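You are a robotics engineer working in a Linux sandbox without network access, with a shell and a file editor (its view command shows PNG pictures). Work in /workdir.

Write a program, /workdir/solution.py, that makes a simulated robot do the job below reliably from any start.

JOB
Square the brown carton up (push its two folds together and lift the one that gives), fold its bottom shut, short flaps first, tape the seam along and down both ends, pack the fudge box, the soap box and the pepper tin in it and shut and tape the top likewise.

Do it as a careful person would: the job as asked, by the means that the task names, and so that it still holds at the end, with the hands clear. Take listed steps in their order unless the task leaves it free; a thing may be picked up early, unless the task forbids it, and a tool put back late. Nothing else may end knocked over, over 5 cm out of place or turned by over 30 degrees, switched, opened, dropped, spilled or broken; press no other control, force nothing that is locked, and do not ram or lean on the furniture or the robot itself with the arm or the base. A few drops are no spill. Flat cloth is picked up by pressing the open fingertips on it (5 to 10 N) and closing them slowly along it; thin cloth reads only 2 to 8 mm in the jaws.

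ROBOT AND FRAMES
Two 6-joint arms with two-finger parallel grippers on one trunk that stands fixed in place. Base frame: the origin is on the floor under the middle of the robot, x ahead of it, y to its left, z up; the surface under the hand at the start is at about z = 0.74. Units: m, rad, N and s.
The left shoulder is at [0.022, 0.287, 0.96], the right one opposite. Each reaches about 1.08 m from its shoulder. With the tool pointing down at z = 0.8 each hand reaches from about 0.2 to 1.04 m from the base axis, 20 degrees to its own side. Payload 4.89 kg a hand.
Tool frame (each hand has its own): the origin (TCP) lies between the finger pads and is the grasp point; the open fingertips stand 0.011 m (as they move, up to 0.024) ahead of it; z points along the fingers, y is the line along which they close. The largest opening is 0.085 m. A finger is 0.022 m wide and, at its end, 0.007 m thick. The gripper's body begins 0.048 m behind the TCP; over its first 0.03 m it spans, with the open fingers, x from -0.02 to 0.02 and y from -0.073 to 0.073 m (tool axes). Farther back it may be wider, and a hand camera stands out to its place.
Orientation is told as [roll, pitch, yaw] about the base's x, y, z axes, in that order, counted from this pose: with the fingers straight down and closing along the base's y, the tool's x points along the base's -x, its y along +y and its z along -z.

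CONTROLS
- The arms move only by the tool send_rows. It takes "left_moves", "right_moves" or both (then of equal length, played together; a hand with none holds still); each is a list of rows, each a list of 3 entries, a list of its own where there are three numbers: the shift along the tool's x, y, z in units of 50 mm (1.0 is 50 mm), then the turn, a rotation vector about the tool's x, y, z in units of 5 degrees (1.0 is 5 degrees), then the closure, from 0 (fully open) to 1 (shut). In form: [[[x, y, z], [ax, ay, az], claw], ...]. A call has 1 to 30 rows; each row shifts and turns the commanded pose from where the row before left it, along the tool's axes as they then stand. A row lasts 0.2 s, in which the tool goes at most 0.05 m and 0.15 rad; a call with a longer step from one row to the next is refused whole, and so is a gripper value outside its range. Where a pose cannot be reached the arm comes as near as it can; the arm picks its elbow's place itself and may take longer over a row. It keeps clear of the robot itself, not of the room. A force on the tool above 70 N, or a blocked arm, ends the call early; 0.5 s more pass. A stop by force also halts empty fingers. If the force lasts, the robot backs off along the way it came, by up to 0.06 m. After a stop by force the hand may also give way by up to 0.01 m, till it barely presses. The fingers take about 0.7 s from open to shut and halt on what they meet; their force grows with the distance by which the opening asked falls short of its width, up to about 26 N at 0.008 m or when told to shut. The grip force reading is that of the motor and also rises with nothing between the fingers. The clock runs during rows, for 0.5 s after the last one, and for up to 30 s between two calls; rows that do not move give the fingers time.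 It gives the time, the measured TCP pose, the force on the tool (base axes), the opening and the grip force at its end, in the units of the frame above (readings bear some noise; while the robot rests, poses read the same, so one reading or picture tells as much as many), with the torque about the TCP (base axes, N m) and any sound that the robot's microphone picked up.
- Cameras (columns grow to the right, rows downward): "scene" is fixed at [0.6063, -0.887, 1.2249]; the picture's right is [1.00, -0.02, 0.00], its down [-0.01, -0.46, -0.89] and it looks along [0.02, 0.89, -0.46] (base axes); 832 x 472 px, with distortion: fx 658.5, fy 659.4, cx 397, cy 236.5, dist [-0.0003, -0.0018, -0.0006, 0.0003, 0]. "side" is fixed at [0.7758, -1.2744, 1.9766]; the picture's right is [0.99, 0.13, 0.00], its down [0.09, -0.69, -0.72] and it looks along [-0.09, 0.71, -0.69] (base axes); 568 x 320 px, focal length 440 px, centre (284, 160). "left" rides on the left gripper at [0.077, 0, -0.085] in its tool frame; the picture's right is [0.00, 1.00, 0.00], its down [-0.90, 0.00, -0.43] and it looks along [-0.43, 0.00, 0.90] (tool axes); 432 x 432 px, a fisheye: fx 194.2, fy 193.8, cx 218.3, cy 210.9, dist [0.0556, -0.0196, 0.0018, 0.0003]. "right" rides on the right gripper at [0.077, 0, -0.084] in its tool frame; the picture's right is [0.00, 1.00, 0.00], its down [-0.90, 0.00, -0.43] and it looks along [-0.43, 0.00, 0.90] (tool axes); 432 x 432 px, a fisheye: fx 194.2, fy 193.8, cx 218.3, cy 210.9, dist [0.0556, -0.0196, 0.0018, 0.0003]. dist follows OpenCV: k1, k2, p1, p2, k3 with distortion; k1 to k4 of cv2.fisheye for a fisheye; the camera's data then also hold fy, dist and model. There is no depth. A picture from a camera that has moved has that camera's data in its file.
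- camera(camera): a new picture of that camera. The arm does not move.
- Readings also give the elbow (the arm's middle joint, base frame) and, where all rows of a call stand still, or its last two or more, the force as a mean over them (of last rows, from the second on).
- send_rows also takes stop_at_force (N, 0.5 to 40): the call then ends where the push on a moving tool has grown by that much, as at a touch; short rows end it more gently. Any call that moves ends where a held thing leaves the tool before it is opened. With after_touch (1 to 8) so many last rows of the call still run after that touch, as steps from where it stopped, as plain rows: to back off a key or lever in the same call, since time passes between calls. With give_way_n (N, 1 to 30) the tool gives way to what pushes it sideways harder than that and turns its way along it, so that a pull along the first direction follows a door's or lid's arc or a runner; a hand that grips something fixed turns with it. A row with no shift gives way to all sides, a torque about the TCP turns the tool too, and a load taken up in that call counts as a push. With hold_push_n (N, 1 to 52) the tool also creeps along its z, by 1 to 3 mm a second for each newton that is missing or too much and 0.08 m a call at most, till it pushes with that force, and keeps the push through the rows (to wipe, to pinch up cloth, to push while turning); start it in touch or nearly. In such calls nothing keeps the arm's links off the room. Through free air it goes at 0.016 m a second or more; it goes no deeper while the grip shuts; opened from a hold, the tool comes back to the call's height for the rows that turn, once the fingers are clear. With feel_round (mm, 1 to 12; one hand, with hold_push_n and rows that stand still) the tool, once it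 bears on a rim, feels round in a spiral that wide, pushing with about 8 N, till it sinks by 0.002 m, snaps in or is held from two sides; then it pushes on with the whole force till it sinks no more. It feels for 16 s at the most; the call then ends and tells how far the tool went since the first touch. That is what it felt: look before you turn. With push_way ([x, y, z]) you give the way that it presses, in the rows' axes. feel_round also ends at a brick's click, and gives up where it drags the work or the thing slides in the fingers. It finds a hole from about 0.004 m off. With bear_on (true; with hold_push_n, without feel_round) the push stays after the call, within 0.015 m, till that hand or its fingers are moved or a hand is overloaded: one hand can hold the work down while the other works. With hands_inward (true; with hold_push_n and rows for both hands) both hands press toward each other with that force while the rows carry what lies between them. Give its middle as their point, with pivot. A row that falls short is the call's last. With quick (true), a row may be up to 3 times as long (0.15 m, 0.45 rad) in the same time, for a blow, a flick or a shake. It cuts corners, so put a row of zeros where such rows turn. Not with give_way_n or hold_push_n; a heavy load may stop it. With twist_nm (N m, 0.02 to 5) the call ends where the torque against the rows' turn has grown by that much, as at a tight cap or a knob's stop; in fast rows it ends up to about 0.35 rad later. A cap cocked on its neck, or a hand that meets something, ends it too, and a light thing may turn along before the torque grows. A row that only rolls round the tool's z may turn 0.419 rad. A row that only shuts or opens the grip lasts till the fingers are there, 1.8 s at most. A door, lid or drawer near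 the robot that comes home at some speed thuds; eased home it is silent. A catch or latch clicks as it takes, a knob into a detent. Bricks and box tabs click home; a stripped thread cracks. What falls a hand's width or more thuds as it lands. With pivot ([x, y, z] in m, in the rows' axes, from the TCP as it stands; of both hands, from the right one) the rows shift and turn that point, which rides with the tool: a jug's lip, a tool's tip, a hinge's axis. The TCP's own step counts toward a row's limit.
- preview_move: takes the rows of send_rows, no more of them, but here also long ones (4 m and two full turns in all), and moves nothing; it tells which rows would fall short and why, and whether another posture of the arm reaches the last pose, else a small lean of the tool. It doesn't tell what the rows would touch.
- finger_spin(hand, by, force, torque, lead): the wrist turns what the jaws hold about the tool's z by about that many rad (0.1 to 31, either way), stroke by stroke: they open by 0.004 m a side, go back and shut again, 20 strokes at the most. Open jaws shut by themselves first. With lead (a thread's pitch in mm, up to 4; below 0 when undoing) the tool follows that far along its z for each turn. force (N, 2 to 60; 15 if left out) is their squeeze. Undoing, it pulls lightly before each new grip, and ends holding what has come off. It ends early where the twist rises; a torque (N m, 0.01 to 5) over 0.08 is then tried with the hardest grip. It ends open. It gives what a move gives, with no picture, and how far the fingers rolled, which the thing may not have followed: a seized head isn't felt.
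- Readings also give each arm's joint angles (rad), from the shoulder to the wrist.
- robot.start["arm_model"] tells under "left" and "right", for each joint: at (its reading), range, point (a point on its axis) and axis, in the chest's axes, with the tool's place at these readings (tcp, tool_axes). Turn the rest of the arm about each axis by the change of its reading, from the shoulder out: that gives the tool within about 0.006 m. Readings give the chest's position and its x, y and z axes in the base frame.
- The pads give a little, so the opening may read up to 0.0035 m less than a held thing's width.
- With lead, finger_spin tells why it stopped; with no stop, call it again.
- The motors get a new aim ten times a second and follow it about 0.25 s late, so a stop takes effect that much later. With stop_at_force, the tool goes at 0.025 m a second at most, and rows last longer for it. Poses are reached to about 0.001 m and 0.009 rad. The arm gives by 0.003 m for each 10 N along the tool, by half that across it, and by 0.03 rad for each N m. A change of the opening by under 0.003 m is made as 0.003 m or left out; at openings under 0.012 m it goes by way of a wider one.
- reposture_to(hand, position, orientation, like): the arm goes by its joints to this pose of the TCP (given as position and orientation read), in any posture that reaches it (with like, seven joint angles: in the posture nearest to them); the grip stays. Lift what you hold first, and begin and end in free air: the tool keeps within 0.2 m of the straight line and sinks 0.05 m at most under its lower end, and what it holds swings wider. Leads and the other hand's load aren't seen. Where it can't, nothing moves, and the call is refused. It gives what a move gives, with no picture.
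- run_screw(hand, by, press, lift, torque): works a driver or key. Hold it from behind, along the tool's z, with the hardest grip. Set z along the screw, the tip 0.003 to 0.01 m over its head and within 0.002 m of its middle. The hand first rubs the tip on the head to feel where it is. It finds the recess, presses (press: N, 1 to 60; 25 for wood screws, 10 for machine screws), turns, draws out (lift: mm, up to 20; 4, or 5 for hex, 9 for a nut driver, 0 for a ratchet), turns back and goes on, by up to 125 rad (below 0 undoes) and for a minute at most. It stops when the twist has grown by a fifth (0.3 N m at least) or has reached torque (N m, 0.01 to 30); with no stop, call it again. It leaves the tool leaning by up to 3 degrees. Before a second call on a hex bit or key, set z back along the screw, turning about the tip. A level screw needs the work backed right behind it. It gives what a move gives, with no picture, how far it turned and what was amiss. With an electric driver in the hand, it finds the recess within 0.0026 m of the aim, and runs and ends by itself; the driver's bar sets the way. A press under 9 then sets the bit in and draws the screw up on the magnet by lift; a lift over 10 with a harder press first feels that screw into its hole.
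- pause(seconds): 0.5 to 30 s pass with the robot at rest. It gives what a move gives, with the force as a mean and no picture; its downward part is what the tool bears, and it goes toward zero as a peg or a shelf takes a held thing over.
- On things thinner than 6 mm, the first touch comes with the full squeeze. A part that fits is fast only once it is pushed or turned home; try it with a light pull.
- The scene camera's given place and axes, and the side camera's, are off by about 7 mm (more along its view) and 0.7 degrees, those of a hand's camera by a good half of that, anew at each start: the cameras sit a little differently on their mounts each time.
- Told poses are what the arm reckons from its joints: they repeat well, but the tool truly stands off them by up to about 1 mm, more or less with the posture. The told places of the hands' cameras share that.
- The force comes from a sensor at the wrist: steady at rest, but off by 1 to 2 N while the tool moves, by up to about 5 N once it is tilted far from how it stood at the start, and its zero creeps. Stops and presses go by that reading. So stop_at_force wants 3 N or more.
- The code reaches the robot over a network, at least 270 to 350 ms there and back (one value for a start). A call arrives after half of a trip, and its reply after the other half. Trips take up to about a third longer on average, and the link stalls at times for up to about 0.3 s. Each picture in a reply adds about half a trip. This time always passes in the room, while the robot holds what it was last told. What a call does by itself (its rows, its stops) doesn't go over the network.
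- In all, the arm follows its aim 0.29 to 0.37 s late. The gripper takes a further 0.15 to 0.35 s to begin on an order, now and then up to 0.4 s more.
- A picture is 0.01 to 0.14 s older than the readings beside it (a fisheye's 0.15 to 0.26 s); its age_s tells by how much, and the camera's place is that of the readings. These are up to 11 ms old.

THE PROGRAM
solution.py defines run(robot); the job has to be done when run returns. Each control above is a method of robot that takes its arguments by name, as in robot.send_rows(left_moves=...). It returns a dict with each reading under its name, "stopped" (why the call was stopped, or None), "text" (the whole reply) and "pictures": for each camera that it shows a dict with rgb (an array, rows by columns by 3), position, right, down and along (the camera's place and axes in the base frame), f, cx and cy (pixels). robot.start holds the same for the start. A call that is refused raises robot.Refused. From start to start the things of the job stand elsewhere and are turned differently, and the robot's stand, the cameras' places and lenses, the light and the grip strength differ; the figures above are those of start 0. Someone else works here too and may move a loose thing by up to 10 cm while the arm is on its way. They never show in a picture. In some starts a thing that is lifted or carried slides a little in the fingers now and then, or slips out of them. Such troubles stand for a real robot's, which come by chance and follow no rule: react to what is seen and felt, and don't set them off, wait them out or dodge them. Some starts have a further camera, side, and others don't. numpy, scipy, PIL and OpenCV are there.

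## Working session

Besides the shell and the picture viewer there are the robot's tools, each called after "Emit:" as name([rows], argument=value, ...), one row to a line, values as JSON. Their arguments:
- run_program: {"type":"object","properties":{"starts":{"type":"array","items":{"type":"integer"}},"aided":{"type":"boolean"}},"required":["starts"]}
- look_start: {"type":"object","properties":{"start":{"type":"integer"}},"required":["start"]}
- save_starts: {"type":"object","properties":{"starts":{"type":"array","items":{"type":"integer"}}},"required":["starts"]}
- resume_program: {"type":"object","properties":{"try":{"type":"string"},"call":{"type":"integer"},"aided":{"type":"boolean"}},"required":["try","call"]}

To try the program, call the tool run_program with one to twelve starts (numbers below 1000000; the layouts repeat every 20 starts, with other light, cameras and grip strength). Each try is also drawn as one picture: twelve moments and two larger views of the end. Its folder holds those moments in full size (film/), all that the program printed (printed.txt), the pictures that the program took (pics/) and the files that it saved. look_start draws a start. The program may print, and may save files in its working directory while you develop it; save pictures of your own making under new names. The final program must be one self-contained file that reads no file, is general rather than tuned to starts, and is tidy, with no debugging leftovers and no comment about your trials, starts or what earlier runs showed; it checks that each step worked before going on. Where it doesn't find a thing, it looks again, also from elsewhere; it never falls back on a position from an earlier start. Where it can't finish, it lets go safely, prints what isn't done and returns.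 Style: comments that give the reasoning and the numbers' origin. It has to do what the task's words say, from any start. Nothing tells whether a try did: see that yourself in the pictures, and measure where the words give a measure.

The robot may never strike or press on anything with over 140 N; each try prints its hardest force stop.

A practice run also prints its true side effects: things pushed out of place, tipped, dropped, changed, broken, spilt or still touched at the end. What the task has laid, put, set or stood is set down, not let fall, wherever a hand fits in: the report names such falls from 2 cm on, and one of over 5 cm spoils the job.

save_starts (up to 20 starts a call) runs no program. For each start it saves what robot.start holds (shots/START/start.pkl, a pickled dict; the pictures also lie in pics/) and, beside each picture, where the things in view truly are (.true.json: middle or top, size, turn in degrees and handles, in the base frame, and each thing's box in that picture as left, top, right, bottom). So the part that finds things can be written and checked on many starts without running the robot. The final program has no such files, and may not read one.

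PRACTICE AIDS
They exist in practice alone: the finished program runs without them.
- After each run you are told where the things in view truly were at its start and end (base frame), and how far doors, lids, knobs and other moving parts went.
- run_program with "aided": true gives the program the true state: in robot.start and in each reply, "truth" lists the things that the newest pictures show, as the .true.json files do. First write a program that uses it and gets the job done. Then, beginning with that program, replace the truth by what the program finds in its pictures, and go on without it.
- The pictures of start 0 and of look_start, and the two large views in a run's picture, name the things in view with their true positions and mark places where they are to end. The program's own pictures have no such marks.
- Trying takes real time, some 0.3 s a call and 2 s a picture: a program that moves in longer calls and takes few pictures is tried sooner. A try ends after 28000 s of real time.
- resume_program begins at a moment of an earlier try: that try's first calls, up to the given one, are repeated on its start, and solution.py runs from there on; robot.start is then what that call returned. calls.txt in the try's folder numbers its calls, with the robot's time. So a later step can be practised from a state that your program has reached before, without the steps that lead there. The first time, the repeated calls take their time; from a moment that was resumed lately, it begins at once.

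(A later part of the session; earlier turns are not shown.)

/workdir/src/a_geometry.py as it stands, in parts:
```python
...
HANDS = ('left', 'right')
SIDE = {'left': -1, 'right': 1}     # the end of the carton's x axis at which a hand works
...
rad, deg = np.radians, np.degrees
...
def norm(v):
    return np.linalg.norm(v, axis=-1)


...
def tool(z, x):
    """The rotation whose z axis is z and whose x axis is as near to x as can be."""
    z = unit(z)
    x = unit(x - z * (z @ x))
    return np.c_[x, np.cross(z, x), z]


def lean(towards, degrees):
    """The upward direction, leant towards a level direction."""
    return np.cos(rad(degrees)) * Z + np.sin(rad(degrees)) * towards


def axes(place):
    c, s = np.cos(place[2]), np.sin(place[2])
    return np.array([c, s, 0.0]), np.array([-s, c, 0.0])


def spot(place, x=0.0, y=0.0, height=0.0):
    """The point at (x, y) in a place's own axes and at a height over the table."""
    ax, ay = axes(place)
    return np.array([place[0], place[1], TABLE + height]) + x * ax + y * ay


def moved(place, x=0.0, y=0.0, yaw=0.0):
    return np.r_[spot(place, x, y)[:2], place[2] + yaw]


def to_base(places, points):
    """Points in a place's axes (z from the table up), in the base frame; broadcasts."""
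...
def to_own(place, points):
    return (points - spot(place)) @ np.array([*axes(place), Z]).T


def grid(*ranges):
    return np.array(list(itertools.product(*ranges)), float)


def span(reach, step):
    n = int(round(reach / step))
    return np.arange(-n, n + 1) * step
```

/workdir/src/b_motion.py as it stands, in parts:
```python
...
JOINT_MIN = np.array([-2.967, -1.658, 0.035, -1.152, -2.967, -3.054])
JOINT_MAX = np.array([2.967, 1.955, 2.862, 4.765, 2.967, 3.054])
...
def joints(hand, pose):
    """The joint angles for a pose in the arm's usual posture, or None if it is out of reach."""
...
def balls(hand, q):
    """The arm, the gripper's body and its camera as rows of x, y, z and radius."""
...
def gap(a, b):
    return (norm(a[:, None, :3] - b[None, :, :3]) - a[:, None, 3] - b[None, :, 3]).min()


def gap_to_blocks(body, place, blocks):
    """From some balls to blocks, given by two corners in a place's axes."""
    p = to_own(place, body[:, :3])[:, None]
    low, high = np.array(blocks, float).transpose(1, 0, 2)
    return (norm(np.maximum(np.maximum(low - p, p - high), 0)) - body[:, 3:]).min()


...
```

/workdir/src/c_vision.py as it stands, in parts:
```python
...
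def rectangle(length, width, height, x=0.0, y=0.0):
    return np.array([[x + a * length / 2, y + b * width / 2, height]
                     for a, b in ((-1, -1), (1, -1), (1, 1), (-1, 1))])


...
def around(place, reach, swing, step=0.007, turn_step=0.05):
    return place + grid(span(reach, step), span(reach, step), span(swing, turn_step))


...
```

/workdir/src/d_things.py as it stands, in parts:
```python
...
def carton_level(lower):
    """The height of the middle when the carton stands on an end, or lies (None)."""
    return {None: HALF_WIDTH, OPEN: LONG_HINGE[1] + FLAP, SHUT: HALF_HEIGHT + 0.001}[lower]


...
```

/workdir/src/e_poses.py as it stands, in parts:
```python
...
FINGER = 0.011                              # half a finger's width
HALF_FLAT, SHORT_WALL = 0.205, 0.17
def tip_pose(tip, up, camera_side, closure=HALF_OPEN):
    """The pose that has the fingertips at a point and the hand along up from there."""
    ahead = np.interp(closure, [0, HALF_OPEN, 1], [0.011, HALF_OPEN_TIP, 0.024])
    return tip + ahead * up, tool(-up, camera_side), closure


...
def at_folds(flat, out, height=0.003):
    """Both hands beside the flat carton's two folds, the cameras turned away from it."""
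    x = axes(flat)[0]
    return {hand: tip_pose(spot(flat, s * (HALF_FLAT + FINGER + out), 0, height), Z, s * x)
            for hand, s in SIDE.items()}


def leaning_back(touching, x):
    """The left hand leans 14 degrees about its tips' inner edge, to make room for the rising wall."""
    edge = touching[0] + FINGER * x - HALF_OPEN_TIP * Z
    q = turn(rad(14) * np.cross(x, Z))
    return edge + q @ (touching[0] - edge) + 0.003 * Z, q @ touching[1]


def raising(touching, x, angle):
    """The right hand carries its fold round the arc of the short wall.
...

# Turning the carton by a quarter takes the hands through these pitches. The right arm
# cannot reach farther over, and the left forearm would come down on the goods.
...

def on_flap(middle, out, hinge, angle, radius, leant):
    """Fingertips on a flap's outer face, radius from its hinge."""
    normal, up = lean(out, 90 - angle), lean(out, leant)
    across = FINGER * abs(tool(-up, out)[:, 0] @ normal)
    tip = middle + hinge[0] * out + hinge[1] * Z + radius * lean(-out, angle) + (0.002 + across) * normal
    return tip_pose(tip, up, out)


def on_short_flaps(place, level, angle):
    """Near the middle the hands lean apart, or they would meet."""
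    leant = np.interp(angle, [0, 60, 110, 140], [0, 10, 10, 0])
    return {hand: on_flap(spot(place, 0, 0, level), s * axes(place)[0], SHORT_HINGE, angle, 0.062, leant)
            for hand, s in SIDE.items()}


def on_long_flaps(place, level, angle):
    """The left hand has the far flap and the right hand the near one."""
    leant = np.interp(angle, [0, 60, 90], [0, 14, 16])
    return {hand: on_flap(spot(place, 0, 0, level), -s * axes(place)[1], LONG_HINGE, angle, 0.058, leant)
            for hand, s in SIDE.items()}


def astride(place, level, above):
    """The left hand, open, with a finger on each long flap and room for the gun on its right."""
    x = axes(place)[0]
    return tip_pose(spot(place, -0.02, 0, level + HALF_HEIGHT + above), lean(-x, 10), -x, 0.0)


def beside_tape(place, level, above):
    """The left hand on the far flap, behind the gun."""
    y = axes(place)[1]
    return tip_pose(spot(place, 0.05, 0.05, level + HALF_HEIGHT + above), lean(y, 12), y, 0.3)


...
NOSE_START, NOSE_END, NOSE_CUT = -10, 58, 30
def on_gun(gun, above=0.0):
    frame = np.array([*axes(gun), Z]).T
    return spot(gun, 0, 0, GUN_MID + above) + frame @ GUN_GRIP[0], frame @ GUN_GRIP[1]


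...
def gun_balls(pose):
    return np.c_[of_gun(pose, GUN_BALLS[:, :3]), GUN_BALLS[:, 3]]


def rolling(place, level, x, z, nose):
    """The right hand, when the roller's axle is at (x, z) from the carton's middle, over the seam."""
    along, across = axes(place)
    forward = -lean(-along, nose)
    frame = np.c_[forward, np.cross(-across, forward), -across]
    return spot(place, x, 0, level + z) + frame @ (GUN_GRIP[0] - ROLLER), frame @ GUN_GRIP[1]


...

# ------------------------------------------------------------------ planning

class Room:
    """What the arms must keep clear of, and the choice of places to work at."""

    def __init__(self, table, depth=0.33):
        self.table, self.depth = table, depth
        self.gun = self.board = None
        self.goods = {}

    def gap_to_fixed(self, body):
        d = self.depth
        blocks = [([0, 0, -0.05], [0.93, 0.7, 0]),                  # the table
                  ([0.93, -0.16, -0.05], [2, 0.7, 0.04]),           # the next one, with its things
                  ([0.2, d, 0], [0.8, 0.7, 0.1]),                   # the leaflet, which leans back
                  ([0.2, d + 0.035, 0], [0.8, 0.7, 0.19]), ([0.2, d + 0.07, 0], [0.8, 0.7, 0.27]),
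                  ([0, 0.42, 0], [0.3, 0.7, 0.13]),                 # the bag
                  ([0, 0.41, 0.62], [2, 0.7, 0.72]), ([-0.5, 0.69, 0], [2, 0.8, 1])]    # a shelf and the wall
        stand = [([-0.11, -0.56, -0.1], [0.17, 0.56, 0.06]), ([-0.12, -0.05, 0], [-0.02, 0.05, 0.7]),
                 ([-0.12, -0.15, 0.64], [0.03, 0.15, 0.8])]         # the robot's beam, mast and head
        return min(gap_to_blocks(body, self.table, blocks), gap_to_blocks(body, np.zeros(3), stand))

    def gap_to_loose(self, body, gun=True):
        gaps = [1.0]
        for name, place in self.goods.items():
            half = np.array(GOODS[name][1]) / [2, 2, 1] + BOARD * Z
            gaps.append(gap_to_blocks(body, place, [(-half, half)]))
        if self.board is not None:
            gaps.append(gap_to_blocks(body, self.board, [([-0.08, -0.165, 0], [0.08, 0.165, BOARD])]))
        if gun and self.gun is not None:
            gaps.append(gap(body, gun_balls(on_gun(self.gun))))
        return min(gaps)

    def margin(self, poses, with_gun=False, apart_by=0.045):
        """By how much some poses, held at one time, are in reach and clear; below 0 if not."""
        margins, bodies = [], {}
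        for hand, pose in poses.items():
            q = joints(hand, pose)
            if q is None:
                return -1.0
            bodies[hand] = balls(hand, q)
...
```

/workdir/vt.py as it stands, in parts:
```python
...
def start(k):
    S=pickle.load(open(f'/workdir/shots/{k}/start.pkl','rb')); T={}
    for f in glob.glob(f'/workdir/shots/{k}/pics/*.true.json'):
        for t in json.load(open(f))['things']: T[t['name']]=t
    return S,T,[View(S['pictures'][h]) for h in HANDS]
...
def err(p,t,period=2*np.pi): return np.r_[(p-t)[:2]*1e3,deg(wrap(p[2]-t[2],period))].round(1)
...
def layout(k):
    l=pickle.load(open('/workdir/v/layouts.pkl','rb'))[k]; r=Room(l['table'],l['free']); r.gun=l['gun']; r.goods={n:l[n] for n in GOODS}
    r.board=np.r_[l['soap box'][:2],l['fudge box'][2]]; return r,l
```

```bash
cd /workdir && python3 - <<'EOF'
import re
s=open('src/e_poses.py').read()
head=s[:s.index('# Turning the carton by a quarter')]
mid=s[s.index('def on_flap('):s.index('# ------------------------------------------------------------------ planning')]
clamp='''CLAMP = 0.005       # how far the hands aim inside the walls; that makes about 19 N


def clamping(hand, place, level, pitch, out):
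    """A hand on the middle of its short wall, leaning 22 degrees clear of the flaps."""
    x, y = axes(place)
    x = SIDE[hand] * x
    up = np.cos(rad(22)) * lean(y, pitch) + np.sin(rad(22)) * x
    edge = spot(place, 0, 0, level) + (HALF_LENGTH + out) * x
    return tip_pose(edge + FINGER * tool(-up, x)[:, 0], up, x, 0.2)


def carrying(hand, pitch, start, end, high, turned):
    """A hand's way from beside the carton at start to beside it at end, each a place and a level."""
    def at(part, level, out):
        return clamping(hand, start[0] + (end[0] - start[0]) * part, level, pitch + turned * part, out)

    return ([at(0, start[1], 0.03), at(0, start[1], -CLAMP)] + [at(k / 9, high, -CLAMP) for k in range(10)]
            + [at(1, end[1] + 0.012, -CLAMP), at(1, end[1], 0.03)])


def over_walls(place, top):
    return {hand: clamping(hand, place, top + 0.04, -20, 0.035) for hand in HANDS}


'''
plan='''# ------------------------------------------------------------------ planning

def best(candidates, margins, enough=0.015):
    """The first candidate whose least margin is enough, else the one where it is greatest."""
    choice, top = None, -np.inf
    for candidate in candidates:
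        least = np.inf
        for margin in margins(candidate):
            least = min(least, margin)
            if least <= top:
                break
        if least > top:
            choice, top = candidate, least
        if top >= enough:
            break
    return choice, top


def nearest_first(places, place):
    # A radian moves the carton's ends by about 0.2 m.
    return places[np.argsort(norm((places - place) * [1, 1, 0.2]))]


class Room:
    """What the arms must keep clear of, and the choice of places to work at."""

    def __init__(self, table, depth=0.33):
        self.table, self.depth = table, depth
        self.gun = self.board = None
        self.goods = {}

    def gap_to_fixed(self, body):
        d = self.depth
        blocks = [([0, 0, -0.05], [0.93, 0.7, 0]),                  # the table
                  ([0.93, -0.16, -0.05], [2, 0.7, 0.04]),           # the next one, with its things
                  ([0.2, d, 0], [0.8, 0.7, 0.1]),                   # the leaflet, which leans back
                  ([0.2, d + 0.035, 0], [0.8, 0.7, 0.19]), ([0.2, d + 0.07, 0], [0.8, 0.7, 0.27]),
                  ([0, 0.42, 0], [0.3, 0.7, 0.13]),                 # the bag
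                  ([0, 0.41, 0.62], [2, 0.7, 0.72]), ([-0.5, 0.69, 0], [2, 0.8, 1])]    # a shelf and the wall
        stand = [([-0.11, -0.56, -0.1], [0.17, 0.56, 0.06]), ([-0.12, -0.05, 0], [-0.02, 0.05, 0.7]),
                 ([-0.12, -0.15, 0.64], [0.03, 0.15, 0.8])]         # the robot's beam, mast and head
        return min(gap_to_blocks(body, self.table, blocks), gap_to_blocks(body, np.zeros(3), stand))

    def gap_to_loose(self, body, gun=True):
        gaps = [1.0]
        for name, place in self.goods.items():
            half = np.array(GOODS[name][1]) / [2, 2, 1] + BOARD * Z
            gaps.append(gap_to_blocks(body, place, [(-half, half)]))
        if self.board is not None:
            gaps.append(gap_to_blocks(body, self.board, [([-0.08, -0.165, 0], [0.08, 0.165, BOARD])]))
        if gun and self.gun is not None:
            gaps.append(gap(body, gun_balls(on_gun(self.gun))))
        return min(gaps)

    def margin(self, poses, with_gun=False, apart_by=0.045):
        """By how much some poses, held at one time, are in reach and clear; below 0 if not."""
        margins, bodies = [], {}
        for hand, pose in poses.items():
            q = joints(hand, pose)
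            if q is None:
                return -1.0
            bodies[hand] = balls(hand, q)
            if hand == 'right' and with_gun:
                bodies[hand] = np.vstack([bodies[hand], gun_balls(pose)[:-2]])
            # A tenth of a radian to a stretched arm or a joint's end counts as a centimetre.
            margins += [0.1 * min(q[2] - 0.25, (q - JOINT_MIN).min(), (JOINT_MAX - q).min()),
                        self.gap_to_fixed(bodies[hand]) - 0.01, self.gap_to_loose(bodies[hand], not with_gun) + 0.005]
        if len(bodies) == 2:
            margins.append(gap(*bodies.values()) - apart_by)
        return min(margins)

    def standing_margins(self, place, half_width=HALF_WIDTH, half_length=HALF_LENGTH):
        rim = to_base(place, grid(span(half_length, half_length / 8), span(half_width, half_width / 6), [0.02]))
        yield to_own(self.table, spot(place))[1] - HALF_WIDTH - 0.02
        yield self.depth - to_own(self.table, rim)[:, 1].max()
        yield self.gap_to_loose(np.c_[rim, np.full(len(rim), 0.012)]) + 0.005

    def squaring_margins(self, flat):
        x, touching = axes(flat)[0], at_folds(flat, 0)
        yield from self.standing_margins(flat, 0.135, HALF_FLAT)
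        fingers = to_base(flat, grid(np.array([-1, 1]) * (HALF_FLAT + 0.022), span(0.03, 0.015), [0.01, 0.03]))
        yield self.gap_to_loose(np.c_[fingers, np.full(len(fingers), 0.012)]) + 0.005
        yield self.margin(at_folds(flat, 0.012))
        yield self.margin(at_folds(flat, 0.012, 0.12))
        yield self.margin({'left': leaning_back(touching['left'], x), 'right': raising(touching['right'], x, 88)})
        yield self.margin({'right': raising(touching['right'], x, 135)})
        tube = moved(flat, -SHORT_WALL / 2)
        yield to_own(self.table, spot(tube))[1] - HALF_WIDTH - 0.02
        yield min(self.margin({hand: clamping(hand, tube, HALF_WIDTH, pitch, 0.03)})
                  for hand, pitch in (('left', -40), ('right', -60)))

    def work_margins(self, place, lower):
        """The margins of all that is done to the carton's upper end at a place, one at a time."""
        level = carton_level(lower)
        yield to_own(self.table, to_base(place, rectangle(2 * HALF_LENGTH, 2 * HALF_WIDTH, 0)))[:, 1].min()
        yield from self.standing_margins(place)
        holding = beside_tape(place, level, 0)
        yield self.margin({'left': holding, 'right': rolling(place, level, -0.137, -0.015, NOSE_END)}, True)
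        yield self.margin({'left': holding, 'right': rolling(place, level, -0.105, 0.065, NOSE_END - 10)}, True)
        yield self.margin({'left': astride(place, level, 0),
                           'right': rolling(place, level, 0.07, 0.065, NOSE_START)}, True, 0.01)
        yield self.margin({'right': rolling(place, level, 0.17, 0, NOSE_START)}, True)
        for poses in (on_short_flaps(place, level + 0.07, -25), on_long_flaps(place, level + 0.06, -15),
                      on_long_flaps(place, level, -15), on_long_flaps(place, level, 90)):
            yield self.margin(poses, apart_by=0.01)

    def work_place(self, lower):
        """Best, the carton's length lies 25 degrees off the robot's ahead, about mid-table."""
        spots = grid(np.arange(0.34, 0.57, 0.02), np.arange(0.11, 0.24, 0.02), rad(np.arange(-55, -9, 5)))
        places = np.c_[to_base(self.table, spots * [1, 1, 0])[:, :2], spots[:, 2]]
        wish = np.r_[spot(self.table, 0.44, 0.16)[:2], rad(-25)]
        return best(nearest_first(places, wish), lambda place: self.work_margins(place, lower))

    def pitches(self, start, end, high, turned):
        """For each hand, the pitch to carry the carton with, and the least margin."""
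        choices = {hand: best(sorted(range(-85, 0, 5), key=lambda pitch: abs(pitch + turned / 2 + 10)),
                              lambda pitch: (self.margin({hand: pose}) for pose in
                                             np.array(carrying(hand, pitch, start, end, high, turned), object)[[-1, 0, 11, 2, 7]]))
                   for hand in HANDS}
        return {hand: choice[0] for hand, choice in choices.items()}, min(m for _, m in choices.values())
'''
open('src/e_poses.py','w').write(head+clamp+mid+plan)
EOF
cat > t7.py <<'EOF'
from vt import *
def tf(r,p): return np.r_[to_own(r.table,spot(p))[:2],deg(p[2])].round(2)
for k in range(20):
    r,l=layout(k); t0=time.time()
    flat=l['flat']
    m0=min(r.squaring_margins(flat))
    f,m=best(nearest_first(around(flat,.09,.5,.015,.1),flat),r.squaring_margins,0.005); t1=time.time()
    w,mw=r.work_place(OPEN); t2=time.time()
    w2,mw2=r.work_place(SHUT); t3=time.time()
    tube=moved(f,-.085)
    p1=r.pitches((tube,.0885),(w,.136),.18,90); p2=r.pitches((w,.136),(w2,.0885),.18,90); p3=r.pitches((w2,.0885),(w2,.0535),.125,90); t4=time.time()
    print(k,'flat',tf(r,flat),'%.0f'%(m0*1e3),'->',err(f,flat),'%.0f'%(m*1e3),'| W',tf(r,w),'%.0f'%(mw*1e3),tf(r,w2),'%.0f'%(mw2*1e3),'|',*['%d,%d:%.0f'%(p[0]['left'],p[0]['right'],p[1]*1e3) for p in (p1,p2,p3)],'t %.1f %.1f %.1f %.1f'%(t1-t0,t2-t1,t3-t2,t4-t3),flush=True)
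EOF
python3 t7.py
```

```text
0 flat [  0.48   0.21 -36.99] -21 -> [-15.   30.   -5.7] 7 | W [  0.48   0.13 -35.  ] 13 [  0.44   0.15 -25.  ] 23 | -60,-55:22 -55,-65:20 -55,-60:23 t 0.1 1.0 0.0 0.0
1 flat [  0.5    0.17 -53.74] 10 -> [0. 0. 0.] 10 | W [  0.42   0.13 -30.  ] 13 [  0.44   0.15 -25.  ] 20 | -55,-60:23 -55,-70:12 -55,-65:14 t 0.0 0.9 0.0 0.1
2 flat [  0.51   0.14 -46.8 ] 6 -> [0. 0. 0.] 6 | W [  0.44   0.17 -15.  ] 16 [  0.44   0.15 -25.  ] 25 | -55,-55:-1000 -55,-80:14 -55,-80:21 t 0.0 0.1 0.0 0.1
3 flat [  0.51   0.13 -49.08] -29 -> [-15.    0.  -22.9] 6 | W [  0.44   0.15 -20.  ] 18 [  0.44   0.15 -25.  ] 25 | -55,-85:-10 -55,-80:6 -55,-80:11 t 0.2 0.0 0.0 0.1
4 flat [  0.47   0.22 -16.6 ] -1000 -> [ 30.   30.  -22.9] 6 | W [  0.44   0.15 -20.  ] 16 [  0.44   0.15 -25.  ] 24 | -55,-80:-1 -55,-75:11 -55,-75:14 t 0.8 0.0 0.0 0.1
5 flat [  0.47   0.14 -44.65] -6 -> [  0.  -45.  -17.2] 4 | W [  0.42   0.15 -20.  ] 13 [  0.44   0.15 -25.  ] 25 | -55,-80:14 -55,-75:7 -55,-75:9 t 0.7 0.5 0.0 0.1
6 flat [  0.51   0.14 -72.03] -15 -> [ 0. 30.  0.] 9 | W [  0.44   0.17 -25.  ] 20 [  0.4    0.19 -45.  ] 14 | -45,-60:5 -65,-70:13 -60,-80:11 t 0.1 0.0 0.8 0.1
7 flat [  0.48   0.17 -45.  ] 11 -> [0. 0. 0.] 11 | W [  0.44   0.15 -20.  ] 15 [  0.44   0.15 -25.  ] 24 | -55,-80:18 -55,-75:11 -55,-70:15 t 0.0 0.0 0.0 0.1
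8 flat [  0.49   0.18 -50.19] -21 -> [-30.   0.   0.] 5 | W [  0.46   0.15 -20.  ] 17 [  0.44   0.15 -25.  ] 24 | -55,-75:16 -55,-70:21 -55,-70:17 t 0.0 0.0 0.0 0.1
9 flat [  0.5    0.17 -25.08] -23 -> [  0.   45.  -11.5] 5 | W [  0.46   0.15 -20.  ] 17 [  0.44   0.17 -25.  ] 30 | -35,-75:17 -55,-70:20 -55,-75:22 t 0.4 0.1 0.0 0.1
10 flat [  0.47   0.18 -44.67] 20 -> [0. 0. 0.] 20 | W [  0.46   0.17 -10.  ] 21 [  0.44   0.15 -25.  ] 20 | -55,-55:-1000 -55,-75:20 -55,-85:14 t 0.0 0.2 0.0 0.1
11 flat [  0.49   0.2  -41.52] -29 -> [-60. -45.   0.] 5 | W [  0.46   0.15 -20.  ] 17 [  0.44   0.17 -25.  ] 30 | -20,-75:18 -55,-70:16 -55,-70:11 t 0.7 0.1 0.0 0.1
12 flat [  0.48   0.13 -54.5 ] 5 -> [ 0.   0.  -5.7] 5 | W [  0.44   0.17 -15.  ] 17 [  0.44   0.15 -25.  ] 24 | -55,-55:-1000 -55,-80:14 -55,-80:20 t 0.0 0.1 0.0 0.1
13 flat [  0.48   0.17 -44.96] 19 -> [0. 0. 0.] 19 | W [  0.48   0.15 -20.  ] 17 [  0.44   0.15 -25.  ] 25 | -55,-85:-17 -55,-80:16 -55,-80:21 t 0.0 0.1 0.0 0.1
14 flat [  0.48   0.14 -33.14] -1000 -> [  0.    0.  -11.5] 8 | W [  0.44   0.15 -20.  ] 16 [  0.44   0.15 -25.  ] 25 | -55,-80:21 -55,-70:14 -55,-70:20 t 0.2 0.0 0.0 0.1
15 flat [  0.47   0.24 -35.41] -20 -> [-60.  -30.  -11.5] 6 | W [  0.42   0.15 -20.  ] 15 [  0.44   0.17 -25.  ] 25 | -55,-85:14 -55,-55:-1000 -55,-85:2 t 0.3 0.1 0.0 0.1
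16 flat [  0.46   0.18 -75.93] 4 -> [15.  0.  0.] 7 | W [  0.4    0.15 -20.  ] 15 [  0.44   0.17 -25.  ] 30 | -55,-70:18 -55,-75:13 -55,-75:16 t 0.0 0.2 0.0 0.1
17 flat [  0.5    0.18 -38.97] -24 -> [-30.    0.   -5.7] 5 | W [  0.44   0.15 -20.  ] 15 [  0.44   0.15 -25.  ] 24 | -55,-85:14 -55,-75:11 -55,-75:14 t 0.1 0.0 0.0 0.1
18 flat [  0.47   0.21 -33.84] 8 -> [0. 0. 0.] 8 | W [  0.44   0.17 -10.  ] 16 [  0.44   0.15 -25.  ] 21 | -55,-55:-1000 -55,-75:20 -55,-85:14 t 0.0 0.2 0.0 0.1
19 flat [  0.48   0.15 -30.56] -30 -> [-15.   30.  -17.2] 9 | W [  0.42   0.13 -30.  ] 12 [  0.44   0.17 -25.  ] 27 | -55,-60:24 -55,-75:9 -55,-70:12 t 0.5 0.8 0.0 0.1
```

```bash
cd /workdir && cat t4.py && ls runs/020_start0 runs/020_start0/pics | head -40 && cat runs/020_start0/calls.txt | head -5 | cut -c1-300
```

```text
from vt import *
L={}; ims=[]
for k in range(20):
    S,T,V=start(k); t0=time.time()
    tb,s,n=find_table(V); o=f'{k} tab {s:.2f}/{n} {time.time()-t0:.1f}s'
    for v in V: v.wood=wood_tint([v],tb)
    if k==19 or np.isnan(V[0].wood).any() or np.isnan(V[1].wood).any(): print([v.wood for v in V])
    fd=free_depth(V,tb); o+=f' free {fd:.3f}'
    spots=lambda x0,x1,y0,y1,st:np.array([moved(tb,x,y) for x,y in grid(np.arange(x0,x1,st),np.arange(y0,y1,st))])
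    P=np.array([p+[0,0,a] for p in spots(.3,.7,.03,.3,.008) for a in span(.8,.05)])
    fl,s,n=find_flat(V,P); o+=f' flat {s:.2f} '+(str(err(fl,moved(tp(T['brown carton']),.085))) if 'brown carton' in T else '')
    g,s,n=find_gun(V,spots(.55,.95,0,.45,.006)); o+=f' gun {s:.2f}/{n} '+(str(err(g,tp(T['red tape gun']))) if 'red tape gun' in T else '')
    sp=spots(0,.4,0,.42,.006); L[k]=dict(table=tb,free=fd,flat=fl,gun=g)
    for nm in GOODS:
        p,s,n=find_goods(nm,V,sp); sp=sp[norm(sp[:,:2]-p[:2])>.055]; L[k][nm]=p
        o+=f' {nm[:3]} {s:.2f} '+(str(err(p,tp(T[nm]),np.pi)[:2 if 'tin' in nm else 3].round()) if nm in T else '')
    print(o,'%.0fs'%(time.time()-t0),flush=True)
    ims.append(draw(V[1],[(GUN,g),(FLAT,fl),(TABLE_RIM,tb)],1)[20:360,46:386])
pickle.dump(L,open('v/layouts.pkl','wb')); sheet(ims,5)
runs/020_start0:
calls.txt
film
film.png
pics
printed.txt
solution.py

runs/020_start0/pics:
000_left.json
000_left.png
000_right.json
000_right.png
000_scene.json
000_scene.png
000_side.json
000_side.png
004_left.json
004_left.png
005_right.json
005_right.png
009_left.json
009_left.png
010_right.json
010_right.png
014_left.json
014_left.png
015_right.json
015_right.png
1 7.2 s send_rows
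2 8.7 s pause
3 9.0 s camera
4 9.6 s camera
5 12.6 s send_rows
```

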